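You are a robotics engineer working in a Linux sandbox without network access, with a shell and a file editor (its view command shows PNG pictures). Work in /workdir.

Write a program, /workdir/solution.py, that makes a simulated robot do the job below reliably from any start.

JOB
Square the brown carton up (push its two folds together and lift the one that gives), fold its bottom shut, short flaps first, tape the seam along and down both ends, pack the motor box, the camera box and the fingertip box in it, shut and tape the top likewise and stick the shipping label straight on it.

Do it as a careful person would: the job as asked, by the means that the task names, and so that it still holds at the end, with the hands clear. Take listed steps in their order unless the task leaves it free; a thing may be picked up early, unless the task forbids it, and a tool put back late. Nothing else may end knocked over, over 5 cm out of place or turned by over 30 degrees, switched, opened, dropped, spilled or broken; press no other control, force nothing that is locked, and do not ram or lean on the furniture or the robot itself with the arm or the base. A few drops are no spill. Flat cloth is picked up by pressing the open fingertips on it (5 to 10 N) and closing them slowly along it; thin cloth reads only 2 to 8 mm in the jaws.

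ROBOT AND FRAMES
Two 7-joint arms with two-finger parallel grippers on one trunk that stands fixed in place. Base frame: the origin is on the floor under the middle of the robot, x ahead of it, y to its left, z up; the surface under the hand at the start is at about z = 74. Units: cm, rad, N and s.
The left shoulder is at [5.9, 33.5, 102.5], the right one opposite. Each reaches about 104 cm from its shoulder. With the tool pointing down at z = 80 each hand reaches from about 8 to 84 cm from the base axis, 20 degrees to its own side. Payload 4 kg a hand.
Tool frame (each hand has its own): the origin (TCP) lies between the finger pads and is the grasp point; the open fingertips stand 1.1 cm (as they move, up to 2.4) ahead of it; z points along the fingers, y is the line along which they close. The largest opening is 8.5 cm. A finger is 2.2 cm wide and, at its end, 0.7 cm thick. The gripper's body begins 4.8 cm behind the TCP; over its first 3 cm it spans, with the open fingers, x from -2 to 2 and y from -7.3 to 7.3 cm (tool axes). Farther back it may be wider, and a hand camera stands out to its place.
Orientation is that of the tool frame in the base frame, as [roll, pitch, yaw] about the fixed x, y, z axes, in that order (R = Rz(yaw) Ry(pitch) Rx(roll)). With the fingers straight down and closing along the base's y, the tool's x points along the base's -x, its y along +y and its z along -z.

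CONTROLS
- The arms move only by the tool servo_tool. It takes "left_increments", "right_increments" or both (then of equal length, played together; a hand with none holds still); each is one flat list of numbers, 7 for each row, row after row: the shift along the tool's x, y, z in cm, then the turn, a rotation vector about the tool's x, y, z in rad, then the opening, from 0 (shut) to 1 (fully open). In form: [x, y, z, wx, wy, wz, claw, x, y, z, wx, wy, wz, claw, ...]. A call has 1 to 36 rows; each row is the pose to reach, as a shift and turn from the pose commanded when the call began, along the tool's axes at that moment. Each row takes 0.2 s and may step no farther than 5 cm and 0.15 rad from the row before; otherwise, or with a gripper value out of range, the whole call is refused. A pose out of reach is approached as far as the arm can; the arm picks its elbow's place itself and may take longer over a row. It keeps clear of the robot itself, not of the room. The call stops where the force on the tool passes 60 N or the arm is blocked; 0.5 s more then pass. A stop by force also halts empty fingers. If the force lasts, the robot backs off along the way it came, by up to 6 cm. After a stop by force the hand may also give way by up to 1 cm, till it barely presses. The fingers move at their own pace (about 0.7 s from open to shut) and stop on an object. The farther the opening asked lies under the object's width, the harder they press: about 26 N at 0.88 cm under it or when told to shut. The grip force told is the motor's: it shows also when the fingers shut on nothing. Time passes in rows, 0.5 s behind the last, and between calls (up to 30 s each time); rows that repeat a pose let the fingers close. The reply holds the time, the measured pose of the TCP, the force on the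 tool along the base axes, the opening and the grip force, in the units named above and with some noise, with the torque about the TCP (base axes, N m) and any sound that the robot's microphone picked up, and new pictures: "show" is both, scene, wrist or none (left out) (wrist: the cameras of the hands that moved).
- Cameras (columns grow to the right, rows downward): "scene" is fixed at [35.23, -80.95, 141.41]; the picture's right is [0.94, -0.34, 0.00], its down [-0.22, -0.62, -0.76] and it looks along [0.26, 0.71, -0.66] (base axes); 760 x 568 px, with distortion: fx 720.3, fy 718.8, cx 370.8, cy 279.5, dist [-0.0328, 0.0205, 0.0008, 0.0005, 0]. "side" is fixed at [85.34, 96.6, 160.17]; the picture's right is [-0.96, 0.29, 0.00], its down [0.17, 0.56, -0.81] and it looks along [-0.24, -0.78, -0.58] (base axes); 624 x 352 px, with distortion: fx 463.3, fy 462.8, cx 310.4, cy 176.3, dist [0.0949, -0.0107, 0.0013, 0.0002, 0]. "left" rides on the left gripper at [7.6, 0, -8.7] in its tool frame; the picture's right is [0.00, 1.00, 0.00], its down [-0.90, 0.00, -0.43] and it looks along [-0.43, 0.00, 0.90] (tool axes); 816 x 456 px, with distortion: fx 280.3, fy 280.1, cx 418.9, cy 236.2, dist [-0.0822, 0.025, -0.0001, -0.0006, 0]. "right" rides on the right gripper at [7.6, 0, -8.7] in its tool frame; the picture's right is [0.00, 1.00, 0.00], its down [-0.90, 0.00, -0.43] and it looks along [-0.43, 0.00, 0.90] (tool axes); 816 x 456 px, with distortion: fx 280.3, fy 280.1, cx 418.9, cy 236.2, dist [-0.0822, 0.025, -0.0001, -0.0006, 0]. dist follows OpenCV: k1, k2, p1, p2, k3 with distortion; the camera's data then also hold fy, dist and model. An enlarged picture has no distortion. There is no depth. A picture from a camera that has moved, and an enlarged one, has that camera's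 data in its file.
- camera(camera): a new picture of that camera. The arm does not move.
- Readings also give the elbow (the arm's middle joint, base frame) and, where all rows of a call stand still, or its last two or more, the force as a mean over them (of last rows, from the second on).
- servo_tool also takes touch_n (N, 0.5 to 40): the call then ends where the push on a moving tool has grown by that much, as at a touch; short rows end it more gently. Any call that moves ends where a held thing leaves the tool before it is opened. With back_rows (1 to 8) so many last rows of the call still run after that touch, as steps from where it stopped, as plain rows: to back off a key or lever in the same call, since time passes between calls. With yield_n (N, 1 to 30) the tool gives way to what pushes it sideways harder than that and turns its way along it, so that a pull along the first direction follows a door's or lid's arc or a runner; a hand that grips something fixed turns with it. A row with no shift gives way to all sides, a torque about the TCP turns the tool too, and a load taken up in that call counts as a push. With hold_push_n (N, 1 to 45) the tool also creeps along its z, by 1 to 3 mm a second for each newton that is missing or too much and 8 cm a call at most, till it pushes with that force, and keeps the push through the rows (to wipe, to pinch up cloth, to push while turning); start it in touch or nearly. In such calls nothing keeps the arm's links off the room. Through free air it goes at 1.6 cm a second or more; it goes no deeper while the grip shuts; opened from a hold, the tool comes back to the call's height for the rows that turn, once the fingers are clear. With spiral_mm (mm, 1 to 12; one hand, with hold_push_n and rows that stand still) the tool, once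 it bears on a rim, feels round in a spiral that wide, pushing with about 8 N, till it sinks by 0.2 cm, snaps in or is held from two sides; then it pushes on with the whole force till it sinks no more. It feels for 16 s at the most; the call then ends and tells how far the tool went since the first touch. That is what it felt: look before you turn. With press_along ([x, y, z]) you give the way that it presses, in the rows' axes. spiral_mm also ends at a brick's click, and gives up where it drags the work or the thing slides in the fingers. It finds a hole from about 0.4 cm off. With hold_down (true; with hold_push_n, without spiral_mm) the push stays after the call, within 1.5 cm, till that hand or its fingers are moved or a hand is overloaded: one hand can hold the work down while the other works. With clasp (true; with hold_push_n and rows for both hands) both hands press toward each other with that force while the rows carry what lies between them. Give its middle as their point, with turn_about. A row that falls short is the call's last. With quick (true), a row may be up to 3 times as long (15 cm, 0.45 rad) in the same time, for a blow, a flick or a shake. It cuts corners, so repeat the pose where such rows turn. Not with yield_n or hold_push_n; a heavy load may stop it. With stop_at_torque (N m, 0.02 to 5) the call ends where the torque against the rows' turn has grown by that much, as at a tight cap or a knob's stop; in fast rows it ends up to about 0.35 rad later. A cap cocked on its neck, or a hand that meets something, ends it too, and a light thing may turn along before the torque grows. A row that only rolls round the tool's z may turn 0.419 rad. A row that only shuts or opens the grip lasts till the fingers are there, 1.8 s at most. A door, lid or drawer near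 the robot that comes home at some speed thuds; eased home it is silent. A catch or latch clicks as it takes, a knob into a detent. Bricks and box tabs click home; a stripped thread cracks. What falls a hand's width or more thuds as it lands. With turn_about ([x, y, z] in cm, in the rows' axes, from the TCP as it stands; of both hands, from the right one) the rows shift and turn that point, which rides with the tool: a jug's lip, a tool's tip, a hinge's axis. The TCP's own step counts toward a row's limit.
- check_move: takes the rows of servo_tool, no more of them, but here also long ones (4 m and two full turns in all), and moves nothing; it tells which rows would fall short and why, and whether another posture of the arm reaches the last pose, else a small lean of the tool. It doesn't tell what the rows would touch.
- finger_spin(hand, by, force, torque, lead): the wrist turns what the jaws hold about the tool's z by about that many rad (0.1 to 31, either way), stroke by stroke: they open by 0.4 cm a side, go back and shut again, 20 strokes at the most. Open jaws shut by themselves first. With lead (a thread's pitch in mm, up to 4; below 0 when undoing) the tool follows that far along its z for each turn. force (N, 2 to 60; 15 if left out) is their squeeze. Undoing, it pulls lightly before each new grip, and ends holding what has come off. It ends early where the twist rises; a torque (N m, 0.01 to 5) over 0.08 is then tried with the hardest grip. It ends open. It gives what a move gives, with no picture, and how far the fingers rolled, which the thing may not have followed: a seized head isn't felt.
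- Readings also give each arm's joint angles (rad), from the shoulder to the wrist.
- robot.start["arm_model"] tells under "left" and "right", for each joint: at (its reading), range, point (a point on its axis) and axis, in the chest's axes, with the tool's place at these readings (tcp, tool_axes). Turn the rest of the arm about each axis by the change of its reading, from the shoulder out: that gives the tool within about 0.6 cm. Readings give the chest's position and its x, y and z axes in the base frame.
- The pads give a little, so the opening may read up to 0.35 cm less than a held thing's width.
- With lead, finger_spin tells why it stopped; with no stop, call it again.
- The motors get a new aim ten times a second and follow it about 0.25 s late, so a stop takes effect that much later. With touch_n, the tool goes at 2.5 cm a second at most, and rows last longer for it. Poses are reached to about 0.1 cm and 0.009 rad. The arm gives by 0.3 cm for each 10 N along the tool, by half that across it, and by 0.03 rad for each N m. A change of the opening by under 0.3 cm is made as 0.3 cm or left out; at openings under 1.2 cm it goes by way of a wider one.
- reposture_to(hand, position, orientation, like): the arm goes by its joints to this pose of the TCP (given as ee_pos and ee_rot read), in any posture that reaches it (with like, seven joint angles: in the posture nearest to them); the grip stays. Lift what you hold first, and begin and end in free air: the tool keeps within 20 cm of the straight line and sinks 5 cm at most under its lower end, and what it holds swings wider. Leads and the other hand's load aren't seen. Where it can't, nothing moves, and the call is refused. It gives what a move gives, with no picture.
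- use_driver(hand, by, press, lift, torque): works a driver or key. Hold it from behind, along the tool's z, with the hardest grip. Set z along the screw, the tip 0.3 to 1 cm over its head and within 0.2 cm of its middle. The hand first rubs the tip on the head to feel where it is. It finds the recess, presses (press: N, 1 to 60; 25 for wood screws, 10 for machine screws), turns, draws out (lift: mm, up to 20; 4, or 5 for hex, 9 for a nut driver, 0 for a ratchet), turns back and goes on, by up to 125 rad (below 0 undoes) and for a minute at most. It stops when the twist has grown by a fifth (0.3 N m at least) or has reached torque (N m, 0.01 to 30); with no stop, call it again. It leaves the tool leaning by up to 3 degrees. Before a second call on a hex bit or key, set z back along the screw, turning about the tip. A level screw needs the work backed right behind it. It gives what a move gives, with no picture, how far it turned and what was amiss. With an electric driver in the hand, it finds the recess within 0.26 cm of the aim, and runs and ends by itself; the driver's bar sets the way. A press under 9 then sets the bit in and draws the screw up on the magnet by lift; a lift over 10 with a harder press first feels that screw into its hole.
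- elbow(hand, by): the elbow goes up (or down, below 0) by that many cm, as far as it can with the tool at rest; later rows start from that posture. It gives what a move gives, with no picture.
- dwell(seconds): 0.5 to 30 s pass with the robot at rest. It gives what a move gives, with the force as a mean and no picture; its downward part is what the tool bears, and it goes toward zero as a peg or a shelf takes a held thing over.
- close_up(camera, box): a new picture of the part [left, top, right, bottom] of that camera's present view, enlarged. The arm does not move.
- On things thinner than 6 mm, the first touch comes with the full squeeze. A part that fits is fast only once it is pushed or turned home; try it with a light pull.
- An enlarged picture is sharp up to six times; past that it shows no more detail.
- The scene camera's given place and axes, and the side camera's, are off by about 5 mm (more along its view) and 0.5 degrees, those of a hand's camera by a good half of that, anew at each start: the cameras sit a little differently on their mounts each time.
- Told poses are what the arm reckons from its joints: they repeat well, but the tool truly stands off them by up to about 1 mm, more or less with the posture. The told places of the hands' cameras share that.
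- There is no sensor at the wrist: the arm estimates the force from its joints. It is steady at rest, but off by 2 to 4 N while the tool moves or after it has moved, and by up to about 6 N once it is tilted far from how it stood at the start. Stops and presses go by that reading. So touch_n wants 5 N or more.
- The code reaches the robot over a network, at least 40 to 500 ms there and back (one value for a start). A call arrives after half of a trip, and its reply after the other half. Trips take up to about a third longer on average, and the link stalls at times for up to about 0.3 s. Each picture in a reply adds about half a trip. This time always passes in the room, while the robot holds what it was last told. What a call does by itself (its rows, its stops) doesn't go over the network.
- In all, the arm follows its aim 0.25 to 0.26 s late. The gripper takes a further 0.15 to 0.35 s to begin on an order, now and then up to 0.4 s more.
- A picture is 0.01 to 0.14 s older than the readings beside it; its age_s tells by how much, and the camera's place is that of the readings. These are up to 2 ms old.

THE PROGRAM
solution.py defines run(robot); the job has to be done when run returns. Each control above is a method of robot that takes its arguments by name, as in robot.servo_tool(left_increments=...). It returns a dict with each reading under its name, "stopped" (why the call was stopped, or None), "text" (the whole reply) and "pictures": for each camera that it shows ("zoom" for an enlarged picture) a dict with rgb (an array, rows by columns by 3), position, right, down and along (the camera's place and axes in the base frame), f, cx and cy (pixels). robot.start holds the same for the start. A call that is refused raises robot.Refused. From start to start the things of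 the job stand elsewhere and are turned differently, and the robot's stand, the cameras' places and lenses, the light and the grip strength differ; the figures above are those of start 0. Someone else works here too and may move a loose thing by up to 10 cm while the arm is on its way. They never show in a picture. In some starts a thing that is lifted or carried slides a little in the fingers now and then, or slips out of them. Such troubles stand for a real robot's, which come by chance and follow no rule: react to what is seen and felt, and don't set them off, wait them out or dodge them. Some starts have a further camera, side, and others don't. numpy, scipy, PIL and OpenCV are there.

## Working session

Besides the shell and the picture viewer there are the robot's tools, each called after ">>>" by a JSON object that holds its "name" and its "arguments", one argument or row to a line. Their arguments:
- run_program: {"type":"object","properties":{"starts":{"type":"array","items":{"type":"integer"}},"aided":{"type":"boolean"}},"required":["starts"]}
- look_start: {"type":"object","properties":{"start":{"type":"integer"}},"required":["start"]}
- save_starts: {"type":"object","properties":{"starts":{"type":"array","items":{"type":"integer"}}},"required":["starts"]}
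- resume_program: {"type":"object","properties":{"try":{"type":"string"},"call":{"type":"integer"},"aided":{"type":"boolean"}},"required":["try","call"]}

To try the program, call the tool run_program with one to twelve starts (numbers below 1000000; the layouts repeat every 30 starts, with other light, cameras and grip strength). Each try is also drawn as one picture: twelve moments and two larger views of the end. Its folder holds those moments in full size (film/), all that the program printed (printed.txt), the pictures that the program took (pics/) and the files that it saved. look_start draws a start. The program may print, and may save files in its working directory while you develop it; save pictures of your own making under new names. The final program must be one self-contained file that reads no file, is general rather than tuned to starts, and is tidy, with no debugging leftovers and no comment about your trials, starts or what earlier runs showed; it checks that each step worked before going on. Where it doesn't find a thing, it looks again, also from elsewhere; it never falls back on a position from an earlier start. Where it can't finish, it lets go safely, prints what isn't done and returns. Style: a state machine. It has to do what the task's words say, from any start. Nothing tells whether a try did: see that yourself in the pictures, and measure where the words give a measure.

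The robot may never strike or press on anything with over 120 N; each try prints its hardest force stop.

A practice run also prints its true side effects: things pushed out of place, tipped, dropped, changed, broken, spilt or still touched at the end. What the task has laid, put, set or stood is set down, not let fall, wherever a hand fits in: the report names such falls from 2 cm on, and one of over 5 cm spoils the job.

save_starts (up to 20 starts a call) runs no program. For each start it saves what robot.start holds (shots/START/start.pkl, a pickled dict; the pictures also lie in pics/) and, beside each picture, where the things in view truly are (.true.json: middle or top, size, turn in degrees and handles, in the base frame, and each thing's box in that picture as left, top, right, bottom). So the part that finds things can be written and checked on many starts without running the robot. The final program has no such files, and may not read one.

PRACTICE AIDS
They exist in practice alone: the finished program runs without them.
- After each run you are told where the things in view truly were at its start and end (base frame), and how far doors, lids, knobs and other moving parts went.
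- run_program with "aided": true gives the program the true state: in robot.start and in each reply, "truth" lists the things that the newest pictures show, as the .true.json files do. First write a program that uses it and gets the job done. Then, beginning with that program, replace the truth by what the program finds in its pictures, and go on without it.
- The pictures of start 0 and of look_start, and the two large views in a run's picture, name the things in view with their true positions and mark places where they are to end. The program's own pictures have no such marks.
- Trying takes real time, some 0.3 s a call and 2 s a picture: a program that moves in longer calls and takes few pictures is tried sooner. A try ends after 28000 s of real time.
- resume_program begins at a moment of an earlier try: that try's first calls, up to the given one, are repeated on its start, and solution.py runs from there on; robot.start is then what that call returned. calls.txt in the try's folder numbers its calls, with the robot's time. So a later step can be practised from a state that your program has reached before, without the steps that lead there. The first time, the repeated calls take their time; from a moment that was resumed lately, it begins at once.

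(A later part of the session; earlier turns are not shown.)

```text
truly, parts that move: brown carton back top flap turns from 90 (shut) to 0 (open) degrees: 0 at the start, -0.2 to 90.3 on the way, 90.1 at the end; brown carton right top flap turns from 90 (shut) to 0 (open) degrees: -0 at the start, -0 to 113.7 on the way, 89.9 at the end; brown carton back wall turns from 90 (shut) to 0 (open) degrees: 178 at the start, 45 to 178 on the way, 92.1 at the end; brown carton right wall turns from 90 (shut) to 0 (open) degrees: 2 at the start, 2 to 135 on the way, 87.9 at the end; brown carton front top flap turns from 90 (shut) to 0 (open) degrees: 0 at the start, -0.1 to 90.3 on the way, 90.2 at the end; brown carton back bottom flap turns from 90 (shut) to 0 (open) degrees: 0 at the start, -1.5 to 90.4 on the way, 90 at the end; brown carton left top flap turns from 90 (shut) to 0 (open) degrees: 0 at the start, 0 to 111.8 on the way, 89.9 at the end; brown carton right bottom flap turns from 90 (shut) to 0 (open) degrees: -0 at the start, -0 to 158.4 on the way, 89.7 at the end
The carton is packed, taped and labelled.

start 383: the program ran to its end; ended at 1133 s after 497 calls; force stops 0; side effects: none; picture: runs/063_start383/film.png
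truly, at the start (base frame, cm): brown carton middle [63.1, -25.3, 74.2], turned -124.0 degrees; motor box middle [48.2, -2.7, 76.0], turned -65.0 degrees; brown carton inside top [59.4, -22.9, 83.4], turned -124.0 degrees; camera box middle [46.5, 7.4, 75.7], turned -158.0 degrees; fingertip box middle [58.0, -3.4, 75.5], turned -127.0 degrees; shipping label middle [69.1, 2.2, 81.5], turned -81.0 degrees; brown carton back top flap middle [61.0, -45.8, 75.2], turned to 0.0 degrees (shut 90.0, open 0.0); brown carton right top flap middle [59.6, -47.2, 74.5], turned to -0.0 degrees (shut 90.0, open 0.0); brown carton back wall middle [53.0, -40.4, 75.2], turned to 178.0 degrees (shut 90.0, open 0.0); red tape gun middle [60.9, -64.6, 76.9], turned 10.0 degrees; brown carton back bottom flap middle [44.9, -35.0, 75.2], turned to 0.0 degrees (shut 90.0, open 0.0); brown carton right bottom flap middle [44.2, -36.8, 74.5], turned to -0.0 degrees (shut 90.0, open 0.0); brown carton front top flap middle [71.1, -30.7, 74.2], turned to 0.0 degrees (shut 90.0, open 0.0); brown carton left top flap middle [71.9, -28.9, 74.9], turned to 0.0 degrees (shut 90.0, open 0.0); brown carton left wall middle [64.2, -23.7, 74.9], turned to 2.0 degrees (shut 90.0, open 0.0); brown carton front bottom flap middle [55.1, -19.9, 74.2], turned to 0.0 degrees (shut 90.0, open 0.0)
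truly, at the end (base frame, cm): brown carton middle [61.6, -25.5, 79.2], turned -74.0 degrees; motor box middle [55.2, -23.9, 76.7], turned 15.0 degrees; brown carton inside top [52.7, -28.1, 74.8], turned -74.0 degrees; camera box middle [47.8, -26.0, 76.5], turned -164.0 degrees; fingertip box middle [51.7, -31.8, 76.2], turned -165.0 degrees; shipping label middle [56.1, -27.3, 84.5], turned -164.0 degrees; brown carton back top flap middle [48.3, -29.7, 84.3], turned to 90.1 degrees (shut 90.0, open 0.0); brown carton right top flap middle [54.4, -34.6, 83.9], turned to 89.9 degrees (shut 90.0, open 0.0); brown carton back wall middle [43.8, -31.0, 79.2], turned to 91.2 degrees (shut 90.0, open 0.0); brown carton right wall middle [55.8, -39.0, 79.2], turned to 88.8 degrees (shut 90.0, open 0.0); brown carton front top flap middle [57.1, -26.8, 84.3], turned to 90.1 degrees (shut 90.0, open 0.0); brown carton left top flap middle [51.0, -21.9, 83.9], turned to 89.9 degrees (shut 90.0, open 0.0); brown carton right bottom flap middle [54.4, -34.6, 74.5], turned to 89.7 degrees (shut 90.0, open 0.0); brown carton back bottom flap middle [48.3, -29.7, 74.2], turned to 90.0 degrees (shut 90.0, open 0.0); brown carton left wall middle [49.6, -17.5, 79.2], turned to 88.8 degrees (shut 90.0, open 0.0); red tape gun middle [60.7, -64.9, 76.9], turned 10.0 degrees
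truly, parts that move: brown carton back top flap turns from 90 (shut) to 0 (open) degrees: 0 at the start, -0.3 to 90.4 on the way, 90.1 at the end; brown carton right top flap turns from 90 (shut) to 0 (open) degrees: -0 at the start, -0 to 112.8 on the way, 89.9 at the end; brown carton back wall turns from 90 (shut) to 0 (open) degrees: 178 at the start, 45 to 178 on the way, 91.2 at the end; brown carton back bottom flap turns from 90 (shut) to 0 (open) degrees: 0 at the start, -1.5 to 90.4 on the way, 90 at the end; brown carton right bottom flap turns from 90 (shut) to 0 (open) degrees: -0 at the start, -0 to 157.8 on the way, 89.7 at the end; brown carton front top flap turns from 90 (shut) to 0 (open) degrees: 0 at the start, 0 to 90.3 on the way, 90.1 at the end; brown carton left top flap turns from 90 (shut) to 0 (open) degrees: 0 at the start, 0 to 111.2 on the way, 89.9 at the end; brown carton left wall turns from 90 (shut) to 0 (open) degrees: 2 at the start, 2 to 135 on the way, 88.8 at the end
The fingertip box has slipped from the jaws.
The carton is packed, taped and labelled.

start 384: the program ran to its end; ended at 1119 s after 458 calls; force stops 0; side effects: none; picture: runs/063_start384/film.png
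truly, at the start (base frame, cm): brown carton middle [49.0, -21.3, 74.2], turned -97.0 degrees; motor box middle [38.4, -3.6, 76.0], turned 33.0 degrees; brown carton inside top [44.6, -20.8, 83.4], turned -97.0 degrees; camera box middle [47.3, 10.3, 75.7], turned 52.0 degrees; fingertip box middle [36.6, 10.4, 75.5], turned 112.0 degrees; shipping label middle [58.0, 0.6, 81.5], turned -77.0 degrees; brown carton back top flap middle [56.4, -40.6, 75.2], turned to 0.0 degrees (shut 90.0, open 0.0); brown carton right top flap middle [55.8, -42.4, 74.5], turned to -0.0 degrees (shut 90.0, open 0.0); brown carton back wall middle [46.8, -39.4, 75.2], turned to 178.0 degrees (shut 90.0, open 0.0); brown carton right wall middle [46.6, -41.3, 74.5], turned to 2.0 degrees (shut 90.0, open 0.0); label feeder middle [60.6, 1.2, 77.7], turned -77.0 degrees; brown carton back bottom flap middle [37.2, -38.2, 75.2], turned to 0.0 degrees (shut 90.0, open 0.0); brown carton right bottom flap middle [37.4, -40.1, 74.5], turned to -0.0 degrees (shut 90.0, open 0.0); leaflet middle [81.6, -31.4, 87.3], turned -76.0 degrees; brown carton front top flap middle [58.6, -22.5, 74.2], turned to 0.0 degrees (shut 90.0, open 0.0); red tape gun middle [50.9, -64.6, 76.9], turned 10.0 degrees
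truly, at the end (base frame, cm): brown carton middle [57.5, -23.3, 79.2], turned -75.0 degrees; motor box middle [51.3, -21.7, 76.7], turned 15.0 degrees; brown carton inside top [48.6, -25.8, 74.8], turned -75.0 degrees; camera box middle [43.8, -23.7, 76.5], turned 15.0 degrees; fingertip box middle [47.5, -29.5, 76.2], turned 15.0 degrees; shipping label middle [52.1, -25.1, 84.5], turned -164.0 degrees; brown carton right top flap middle [50.3, -32.4, 83.9], turned to 89.9 degrees (shut 90.0, open 0.0); brown carton back top flap middle [44.3, -27.5, 84.3], turned to 90.1 degrees (shut 90.0, open 0.0); brown carton right wall middle [51.6, -36.8, 79.2], turned to 88.1 degrees (shut 90.0, open 0.0); brown carton front top flap middle [53.1, -24.5, 84.3], turned to 90.2 degrees (shut 90.0, open 0.0); brown carton back wall middle [39.8, -28.8, 79.2], turned to 91.9 degrees (shut 90.0, open 0.0); brown carton left top flap middle [47.1, -19.7, 83.9], turned to 89.9 degrees (shut 90.0, open 0.0); brown carton right bottom flap middle [50.3, -32.4, 74.5], turned to 89.7 degrees (shut 90.0, open 0.0); red tape gun middle [51.2, -64.6, 76.9], turned 10.0 degrees; brown carton back bottom flap middle [44.3, -27.5, 74.2], turned to 90.0 degrees (shut 90.0, open 0.0); brown carton front bottom flap middle [53.1, -24.5, 74.2], turned to 90.0 degrees (shut 90.0, open 0.0)
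truly, parts that move: brown carton back top flap turns from 90 (shut) to 0 (open) degrees: 0 at the start, 0 to 90.3 on the way, 90.1 at the end; brown carton right top flap turns from 90 (shut) to 0 (open) degrees: -0 at the start, -0 to 113.9 on the way, 89.9 at the end; brown carton back wall turns from 90 (shut) to 0 (open) degrees: 178 at the start, 45 to 178 on the way, 91.9 at the end; brown carton right wall turns from 90 (shut) to 0 (open) degrees: 2 at the start, 2 to 135 on the way, 88.1 at the end; brown carton back bottom flap turns from 90 (shut) to 0 (open) degrees: 0 at the start, -0.3 to 90.5 on the way, 90 at the end; brown carton right bottom flap turns from 90 (shut) to 0 (open) degrees: -0 at the start, -0 to 162.9 on the way, 89.7 at the end; brown carton front top flap turns from 90 (shut) to 0 (open) degrees: 0 at the start, -0.2 to 90.3 on the way, 90.2 at the end; brown carton left top flap turns from 90 (shut) to 0 (open) degrees: 0 at the start, 0 to 113.7 on the way, 89.9 at the end
The carton is packed, taped and labelled.

start 386: the program ran to its end; ended at 1080 s after 473 calls; force stops 0; side effects: none; picture: runs/063_start386/film.png
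truly, at the start (base frame, cm): brown carton middle [47.1, -20.7, 74.2], turned -92.0 degrees; motor box middle [28.0, 2.8, 76.0], turned -9.0 degrees; brown carton inside top [42.7, -20.6, 83.4], turned -92.0 degrees; camera box middle [42.0, 16.6, 75.7], turned 97.0 degrees; fingertip box middle [44.7, 0.6, 75.5], turned 85.0 degrees; shipping label middle [54.0, 8.0, 81.5], turned -90.0 degrees; brown carton back wall middle [46.5, -38.9, 75.2], turned to 178.0 degrees (shut 90.0, open 0.0); brown carton back bottom flap middle [36.9, -38.6, 75.2], turned to 0.0 degrees (shut 90.0, open 0.0); label feeder middle [56.6, 8.0, 77.7], turned -90.0 degrees; brown carton right wall middle [46.5, -40.8, 74.5], turned to 2.0 degrees (shut 90.0, open 0.0); brown carton right bottom flap middle [37.2, -40.5, 74.5], turned to -0.0 degrees (shut 90.0, open 0.0); brown carton back top flap middle [56.2, -39.2, 75.2], turned to 0.0 degrees (shut 90.0, open 0.0); brown carton left wall middle [47.2, -18.8, 74.9], turned to 2.0 degrees (shut 90.0, open 0.0); brown carton left bottom flap middle [37.9, -18.5, 74.9], turned to 0.0 degrees (shut 90.0, open 0.0); brown carton front bottom flap middle [37.5, -20.4, 74.2], turned to 0.0 degrees (shut 90.0, open 0.0); brown carton right top flap middle [55.8, -41.1, 74.5], turned to -0.0 degrees (shut 90.0, open 0.0)
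truly, at the end (base frame, cm): brown carton middle [59.6, -19.6, 79.2], turned -74.0 degrees; motor box middle [53.6, -17.8, 76.7], turned 15.0 degrees; brown carton inside top [50.6, -22.0, 74.8], turned -74.0 degrees; camera box middle [45.6, -20.1, 76.5], turned 15.0 degrees; fingertip box middle [49.9, -25.8, 76.2], turned 15.0 degrees; shipping label middle [53.9, -21.3, 84.5], turned -165.0 degrees; brown carton right top flap middle [52.3, -28.7, 83.9], turned to 89.9 degrees (shut 90.0, open 0.0); brown carton back top flap middle [46.3, -23.9, 84.3], turned to 90.1 degrees (shut 90.0, open 0.0); brown carton right wall middle [53.7, -33.1, 79.2], turned to 88.0 degrees (shut 90.0, open 0.0); red tape gun middle [45.8, -59.8, 76.9], turned 10.0 degrees; brown carton back wall middle [41.9, -25.1, 79.2], turned to 92.0 degrees (shut 90.0, open 0.0); brown carton front top flap middle [55.1, -20.8, 84.3], turned to 90.2 degrees (shut 90.0, open 0.0); brown carton left top flap middle [49.1, -16.0, 83.9], turned to 89.9 degrees (shut 90.0, open 0.0); brown carton right bottom flap middle [52.3, -28.7, 74.5], turned to 89.7 degrees (shut 90.0, open 0.0); masking tape middle [53.5, 27.0, 75.2], turned -90.0 degrees; brown carton back bottom flap middle [46.3, -23.9, 74.2], turned to 90.0 degrees (shut 90.0, open 0.0)
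truly, parts that move: brown carton back wall turns from 90 (shut) to 0 (open) degrees: 178 at the start, 45 to 178 on the way, 92 at the end; brown carton back bottom flap turns from 90 (shut) to 0 (open) degrees: 0 at the start, -0.7 to 90.4 on the way, 90 at the end; brown carton right wall turns from 90 (shut) to 0 (open) degrees: 2 at the start, 2 to 135 on the way, 88 at the end; brown carton right bottom flap turns from 90 (shut) to 0 (open) degrees: -0 at the start, -0 to 158.5 on the way, 89.7 at the end; brown carton back top flap turns from 90 (shut) to 0 (open) degrees: 0 at the start, -0.4 to 90.3 on the way, 90.1 at the end; brown carton left wall turns from 90 (shut) to 0 (open) degrees: 2 at the start, 2 to 135 on the way, 88 at the end; brown carton left bottom flap turns from 90 (shut) to 0 (open) degrees: 0 at the start, 0 to 160.9 on the way, 89.7 at the end; brown carton front bottom flap turns from 90 (shut) to 0 (open) degrees: 0 at the start, -0.5 to 90.4 on the way, 90 at the end
stow: the carton has been moved
The carton is packed, taped and labelled.

start 387: the program ran to its end; ended at 1037 s after 454 calls; force stops 0; side effects: none; picture: runs/063_start387/film.png
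truly, at the start (base frame, cm): brown carton middle [44.6, -20.9, 74.2], turned -87.0 degrees; motor box middle [28.1, 3.4, 76.0], turned 68.0 degrees; brown carton inside top [40.2, -21.1, 83.4], turned -87.0 degrees; camera box middle [37.2, 18.8, 75.7], turned 96.0 degrees; fingertip box middle [38.2, 2.0, 75.5], turned 56.0 degrees; shipping label middle [48.7, 6.4, 81.5], turned -80.0 degrees; label feeder middle [51.3, 6.8, 77.7], turned -80.0 degrees; brown carton back wall middle [45.6, -39.0, 75.2], turned to 178.0 degrees (shut 90.0, open 0.0); brown carton left wall middle [44.5, -18.9, 74.9], turned to 2.0 degrees (shut 90.0, open 0.0); brown carton right wall middle [45.7, -41.0, 74.5], turned to 2.0 degrees (shut 90.0, open 0.0); brown carton back top flap middle [55.3, -38.5, 75.2], turned to 0.0 degrees (shut 90.0, open 0.0); brown carton back bottom flap middle [35.9, -39.5, 75.2], turned to 0.0 degrees (shut 90.0, open 0.0); masking tape middle [48.5, 22.0, 75.2], turned -90.0 degrees; brown carton left top flap middle [53.8, -18.4, 74.9], turned to 0.0 degrees (shut 90.0, open 0.0); brown carton left bottom flap middle [35.2, -19.4, 74.9], turned to 0.0 degrees (shut 90.0, open 0.0); brown carton front top flap middle [54.3, -20.3, 74.2], turned to 0.0 degrees (shut 90.0, open 0.0)
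truly, at the end (base frame, cm): brown carton middle [57.5, -16.3, 79.2], turned -79.0 degrees; motor box middle [51.7, -14.3, 76.7], turned 11.0 degrees; brown carton inside top [48.4, -18.1, 74.8], turned -79.0 degrees; camera box middle [43.5, -15.9, 76.5], turned 10.0 degrees; fingertip box middle [46.9, -22.0, 76.2], turned 11.0 degrees; shipping label middle [52.0, -17.7, 84.5], turned -169.0 degrees; brown carton right top flap middle [49.5, -24.9, 83.9], turned to 89.9 degrees (shut 90.0, open 0.0); brown carton right wall middle [50.5, -29.4, 79.2], turned to 87.9 degrees (shut 90.0, open 0.0); brown carton back top flap middle [43.9, -19.6, 84.3], turned to 90.1 degrees (shut 90.0, open 0.0); red tape gun middle [40.8, -64.6, 76.9], turned 10.0 degrees; brown carton front top flap middle [53.0, -17.2, 84.3], turned to 90.2 degrees (shut 90.0, open 0.0); brown carton back wall middle [39.4, -20.4, 79.2], turned to 92.1 degrees (shut 90.0, open 0.0); masking tape middle [48.5, 22.0, 75.2], turned -90.0 degrees; brown carton left top flap middle [47.4, -11.9, 83.9], turned to 89.9 degrees (shut 90.0, open 0.0)
truly, parts that move: brown carton back wall turns from 90 (shut) to 0 (open) degrees: 178 at the start, 45 to 178 on the way, 92.1 at the end; brown carton left wall turns from 90 (shut) to 0 (open) degrees: 2 at the start, 2 to 135 on the way, 87.9 at the end; brown carton right wall turns from 90 (shut) to 0 (open) degrees: 2 at the start, 2 to 135 on the way, 87.9 at the end; brown carton back top flap turns from 90 (shut) to 0 (open) degrees: 0 at the start, 0 to 90.3 on the way, 90.1 at the end; brown carton back bottom flap turns from 90 (shut) to 0 (open) degrees: 0 at the start, 0 to 90.4 on the way, 90 at the end; brown carton left top flap turns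 from 90 (shut) to 0 (open) degrees: 0 at the start, 0 to 112 on the way, 89.9 at the end; brown carton left bottom flap turns from 90 (shut) to 0 (open) degrees: 0 at the start, 0 to 155.9 on the way, 89.7 at the end; brown carton front top flap turns from 90 (shut) to 0 (open) degrees: 0 at the start, 0 to 90.3 on the way, 90.2 at the end
The carton is packed, taped and labelled.

start 388: the program ran to its end; ended at 1232 s after 518 calls; force stops 0; side effects: none; picture: runs/063_start388/film.png
truly, at the start (base frame, cm): brown carton middle [42.5, -10.9, 74.2], turned -90.0 degrees; motor box middle [32.2, 6.7, 76.0], turned 94.0 degrees; brown carton inside top [38.0, -10.9, 83.4], turned -90.0 degrees; camera box middle [39.4, 26.4, 75.7], turned 67.0 degrees; fingertip box middle [30.9, 19.4, 75.5], turned 66.0 degrees; shipping label middle [54.0, 13.0, 81.5], turned -90.0 degrees; label feeder middle [56.6, 13.0, 77.7], turned -90.0 degrees; masking tape middle [53.5, 32.0, 75.2], turned -90.0 degrees; brown carton left wall middle [42.5, -9.0, 74.9], turned to 2.0 degrees (shut 90.0, open 0.0); brown carton left top flap middle [51.8, -9.0, 74.9], turned to 0.0 degrees (shut 90.0, open 0.0); brown carton front top flap middle [52.2, -10.9, 74.2], turned to 0.0 degrees (shut 90.0, open 0.0); brown carton left bottom flap middle [33.2, -9.0, 74.9], turned to 0.0 degrees (shut 90.0, open 0.0); brown carton front bottom flap middle [32.8, -10.9, 74.2], turned to 0.0 degrees (shut 90.0, open 0.0); parts bin middle [79.5, 22.0, 80.2], turned -90.0 degrees; brown carton back wall middle [42.5, -29.1, 75.2], turned to 178.0 degrees (shut 90.0, open 0.0); brown carton back top flap middle [52.2, -29.1, 75.2], turned to 0.0 degrees (shut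 90.0, open 0.0)
truly, at the end (base frame, cm): brown carton middle [59.0, -10.4, 79.2], turned -67.0 degrees; motor box middle [53.0, -9.5, 76.7], turned -158.0 degrees; brown carton inside top [50.5, -13.9, 74.8], turned -67.0 degrees; camera box middle [45.7, -12.6, 76.5], turned 22.0 degrees; fingertip box middle [53.6, -16.5, 76.2], turned 22.0 degrees; shipping label middle [53.7, -12.5, 84.5], turned -157.0 degrees; red tape gun middle [46.2, -54.7, 76.9], turned 9.0 degrees; brown carton right top flap middle [53.0, -20.3, 83.9], turned to 89.9 degrees (shut 90.0, open 0.0); brown carton back top flap middle [46.4, -16.2, 84.3], turned to 90.1 degrees (shut 90.0, open 0.0); masking tape middle [53.5, 32.0, 75.2], turned -90.0 degrees; brown carton right wall middle [54.8, -24.5, 79.2], turned to 88.3 degrees (shut 90.0, open 0.0); brown carton back wall middle [42.1, -17.9, 79.2], turned to 91.7 degrees (shut 90.0, open 0.0); pen pot middle [48.0, -74.6, 78.9], turned -81.0 degrees
truly, parts that move: brown carton left wall turns from 90 (shut) to 0 (open) degrees: 2 at the start, 2 to 135 on the way, 88.3 at the end; brown carton left top flap turns from 90 (shut) to 0 (open) degrees: 0 at the start, 0 to 112.2 on the way, 89.9 at the end; brown carton front top flap turns from 90 (shut) to 0 (open) degrees: 0 at the start, 0 to 90.3 on the way, 90.1 at the end; brown carton left bottom flap turns from 90 (shut) to 0 (open) degrees: 0 at the start, 0 to 160.8 on the way, 89.7 at the end; brown carton front bottom flap turns from 90 (shut) to 0 (open) degrees: 0 at the start, -0.1 to 90.4 on the way, 90 at the end; brown carton back wall turns from 90 (shut) to 0 (open) degrees: 178 at the start, 45 to 178 on the way, 91.7 at the end; brown carton back top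 flap turns from 90 (shut) to 0 (open) degrees: 0 at the start, -0.6 to 90.4 on the way, 90.1 at the end; brown carton right wall turns from 90 (shut) to 0 (open) degrees: 2 at the start, 2 to 135 on the way, 88.3 at the end
tape: stopped (right hand): the held thing left the tool; the commanded pose is now the measured one
The gun has slipped from the jaws.
return_gun: stopped (right hand): the held thing left the tool; the commanded pose is now the measured one
The gun has slipped from the jaws.
The carton is packed, taped and labelled.

start 389: the program ran to its end; ended at 1138 s after 486 calls; force stops 0; side effects: none; picture: runs/063_start389/film.png
truly, at the start (base frame, cm): brown carton middle [45.1, -19.7, 74.2], turned -99.0 degrees; motor box middle [37.3, 1.9, 76.0], turned -164.0 degrees; brown carton inside top [40.7, -19.1, 83.4], turned -99.0 degrees; camera box middle [39.4, 25.4, 75.7], turned -99.0 degrees; fingertip box middle [49.4, 15.1, 75.5], turned -128.0 degrees; shipping label middle [59.8, 10.3, 81.5], turned -79.0 degrees; label feeder middle [62.3, 10.8, 77.7], turned -79.0 degrees; masking tape middle [58.5, 27.0, 75.2], turned -90.0 degrees; brown carton left wall middle [45.4, -17.8, 74.9], turned to 2.0 degrees (shut 90.0, open 0.0); brown carton left top flap middle [54.6, -19.2, 74.9], turned to 0.0 degrees (shut 90.0, open 0.0); brown carton front top flap middle [54.7, -21.2, 74.2], turned to 0.0 degrees (shut 90.0, open 0.0); brown carton back wall middle [42.4, -37.7, 75.2], turned to 178.0 degrees (shut 90.0, open 0.0); brown carton left bottom flap middle [36.2, -16.4, 74.9], turned to 0.0 degrees (shut 90.0, open 0.0); brown carton back top flap middle [52.0, -39.2, 75.2], turned to 0.0 degrees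 (shut 90.0, open 0.0); brown carton front bottom flap middle [35.6, -18.3, 74.2], turned to 0.0 degrees (shut 90.0, open 0.0); brown carton right wall middle [42.1, -39.6, 74.5], turned to 2.0 degrees (shut 90.0, open 0.0)
truly, at the end (base frame, cm): brown carton middle [57.4, -14.9, 79.2], turned -73.0 degrees; motor box middle [51.0, -13.1, 76.7], turned -163.0 degrees; brown carton inside top [48.6, -17.6, 74.8], turned -73.0 degrees; camera box middle [43.4, -15.6, 76.5], turned 17.0 degrees; fingertip box middle [47.6, -21.1, 76.2], turned -163.0 degrees; shipping label middle [51.9, -16.6, 84.5], turned -162.0 degrees; brown carton right top flap middle [50.4, -24.1, 83.9], turned to 89.9 degrees (shut 90.0, open 0.0); brown carton right wall middle [51.9, -28.5, 79.2], turned to 88.5 degrees (shut 90.0, open 0.0); brown carton back top flap middle [44.2, -19.4, 84.3], turned to 90.1 degrees (shut 90.0, open 0.0); red tape gun middle [51.1, -59.7, 76.9], turned 9.0 degrees; brown carton back wall middle [39.8, -20.7, 79.2], turned to 91.5 degrees (shut 90.0, open 0.0); brown carton front top flap middle [53.0, -16.2, 84.3], turned to 90.2 degrees (shut 90.0, open 0.0); masking tape middle [58.5, 27.0, 75.2], turned -90.0 degrees; brown carton left top flap middle [46.8, -11.5, 83.9], turned to 89.9 degrees (shut 90.0, open 0.0)
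truly, parts that move: brown carton left wall turns from 90 (shut) to 0 (open) degrees: 2 at the start, 2 to 135 on the way, 88.5 at the end; brown carton left top flap turns from 90 (shut) to 0 (open) degrees: 0 at the start, 0 to 112.5 on the way, 89.9 at the end; brown carton front top flap turns from 90 (shut) to 0 (open) degrees: 0 at the start, 0 to 90.3 on the way, 90.2 at the end; brown carton back wall turns from 90 (shut) to 0 (open) degrees: 178 at the start, 45 to 178 on the way, 91.5 at the end; brown carton left bottom flap turns from 90 (shut) to 0 (open) degrees: 0 at the start, 0 to 159.9 on the way, 89.7 at the end; brown carton back top flap turns from 90 (shut) to 0 (open) degrees: 0 at the start, -0.5 to 90.4 on the way, 90.1 at the end; brown carton front bottom flap turns from 90 (shut) to 0 (open) degrees: 0 at the start, -0.1 to 90.4 on the way, 90 at the end; brown carton right wall turns from 90 (shut) to 0 (open) degrees: 2 at the start, 2 to 135 on the way, 88.5 at the end
The carton is packed, taped and labelled.
```

```bash
cd /workdir; ls runs | tail -14; cat runs/063_start360/printed.txt; echo ----; cat runs/063_start363/printed.txt; ls runs/063_start360; wc -l parts/*.py
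```

```text
062_start345
062_start346
063_start360
063_start363
063_start372
063_start374
063_start378
063_start381
063_start383
063_start384
063_start386
063_start387
063_start388
063_start389
return_gun: stopped (right hand): the held thing left the tool; the commanded pose is now the measured one
The gun has slipped from the jaws.
return_gun: stopped (right hand): the held thing left the tool; the commanded pose is now the measured one
The gun has slipped from the jaws.
Not done: pack the motor box, pack the camera box, pack the fingertip box, shut the top, tape the top, stick the label on.
----
tape: stopped (right hand): the held thing left the tool; the commanded pose is now the measured one
The gun has slipped from the jaws.
return_gun: stopped (right hand): the held thing left the tool; the commanded pose is now the measured one
The gun has slipped from the jaws.
fetch_gun: the gun is not seen
fetch_gun: the gun is not seen
fetch_gun: the gun is not seen
fetch_gun: the gun is not seen
Not done: tape the bottom, pack the motor box, pack the camera box, pack the fingertip box, shut the top, tape the top, stick the label on.
calls.txt
film
film.png
pics
printed.txt
solution.py
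   138 parts/a_base.py
   407 parts/b_arm.py
   253 parts/c_vision.py
   286 parts/d_things.py
   321 parts/e_paths.py
   999 parts/f_job.py
  2404 total
```

```bash
cd /workdir; tail -80 runs/063_start360/calls.txt | cut -c1-200
```

```text
513 1340.4 s reposture_to
514 1342.0 s servo_tool
515 1342.2 s camera
516 1342.5 s camera
517 1344.1 s servo_tool
518 1346.1 s servo_tool
519 1348.6 s servo_tool
520 1349.9 s servo_tool
521 1351.5 s servo_tool
522 1353.1 s servo_tool
523 1359.0 s reposture_to
524 1360.5 s reposture_to
525 1360.7 s camera
526 1360.9 s camera
527 1363.5 s reposture_to
528 1363.6 s camera
529 1385.1 s reposture_to
530 1386.7 s reposture_to
531 1387.6 s servo_tool
532 1387.8 s camera
533 1388.0 s camera
534 1390.4 s servo_tool
535 1392.4 s servo_tool
536 1394.9 s servo_tool
537 1396.2 s servo_tool
538 1398.6 s servo_tool
539 1400.8 s servo_tool
540 1404.1 s reposture_to
541 1405.8 s reposture_to
542 1405.9 s camera
543 1406.2 s camera
544 1409.2 s reposture_to
545 1409.4 s camera
546 1428.8 s reposture_to
547 1431.0 s reposture_to
548 1431.8 s servo_tool
549 1432.0 s camera
550 1432.3 s camera
551 1433.9 s servo_tool
552 1435.9 s servo_tool
553 1438.4 s servo_tool
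554 1439.6 s servo_tool
555 1441.5 s servo_tool
556 1443.7 s servo_tool
557 1449.6 s reposture_to
558 1451.0 s reposture_to
559 1451.2 s camera
560 1451.5 s camera
561 1453.9 s reposture_to
562 1454.1 s camera
563 1474.1 s reposture_to
564 1475.7 s reposture_to
565 1476.6 s servo_tool
566 1476.7 s camera
567 1477.0 s camera
568 1479.3 s servo_tool
569 1481.4 s servo_tool
570 1483.9 s servo_tool
571 1485.1 s servo_tool
572 1486.8 s servo_tool
573 1489.0 s servo_tool
574 1492.4 s reposture_to
575 1494.0 s reposture_to
576 1494.2 s camera
577 1494.4 s camera
578 1497.5 s reposture_to
579 1497.6 s camera
580 1518.8 s reposture_to
581 1521.1 s reposture_to
582 1522.0 s servo_tool
583 1522.1 s camera
584 1522.4 s camera
585 1524.8 s servo_tool
586 1526.8 s servo_tool
587 1529.3 s servo_tool
588 1530.5 s servo_tool
589 1532.2 s servo_tool
590 1533.8 s servo_tool
591 1537.1 s reposture_to
592 1540.3 s reposture_to
```

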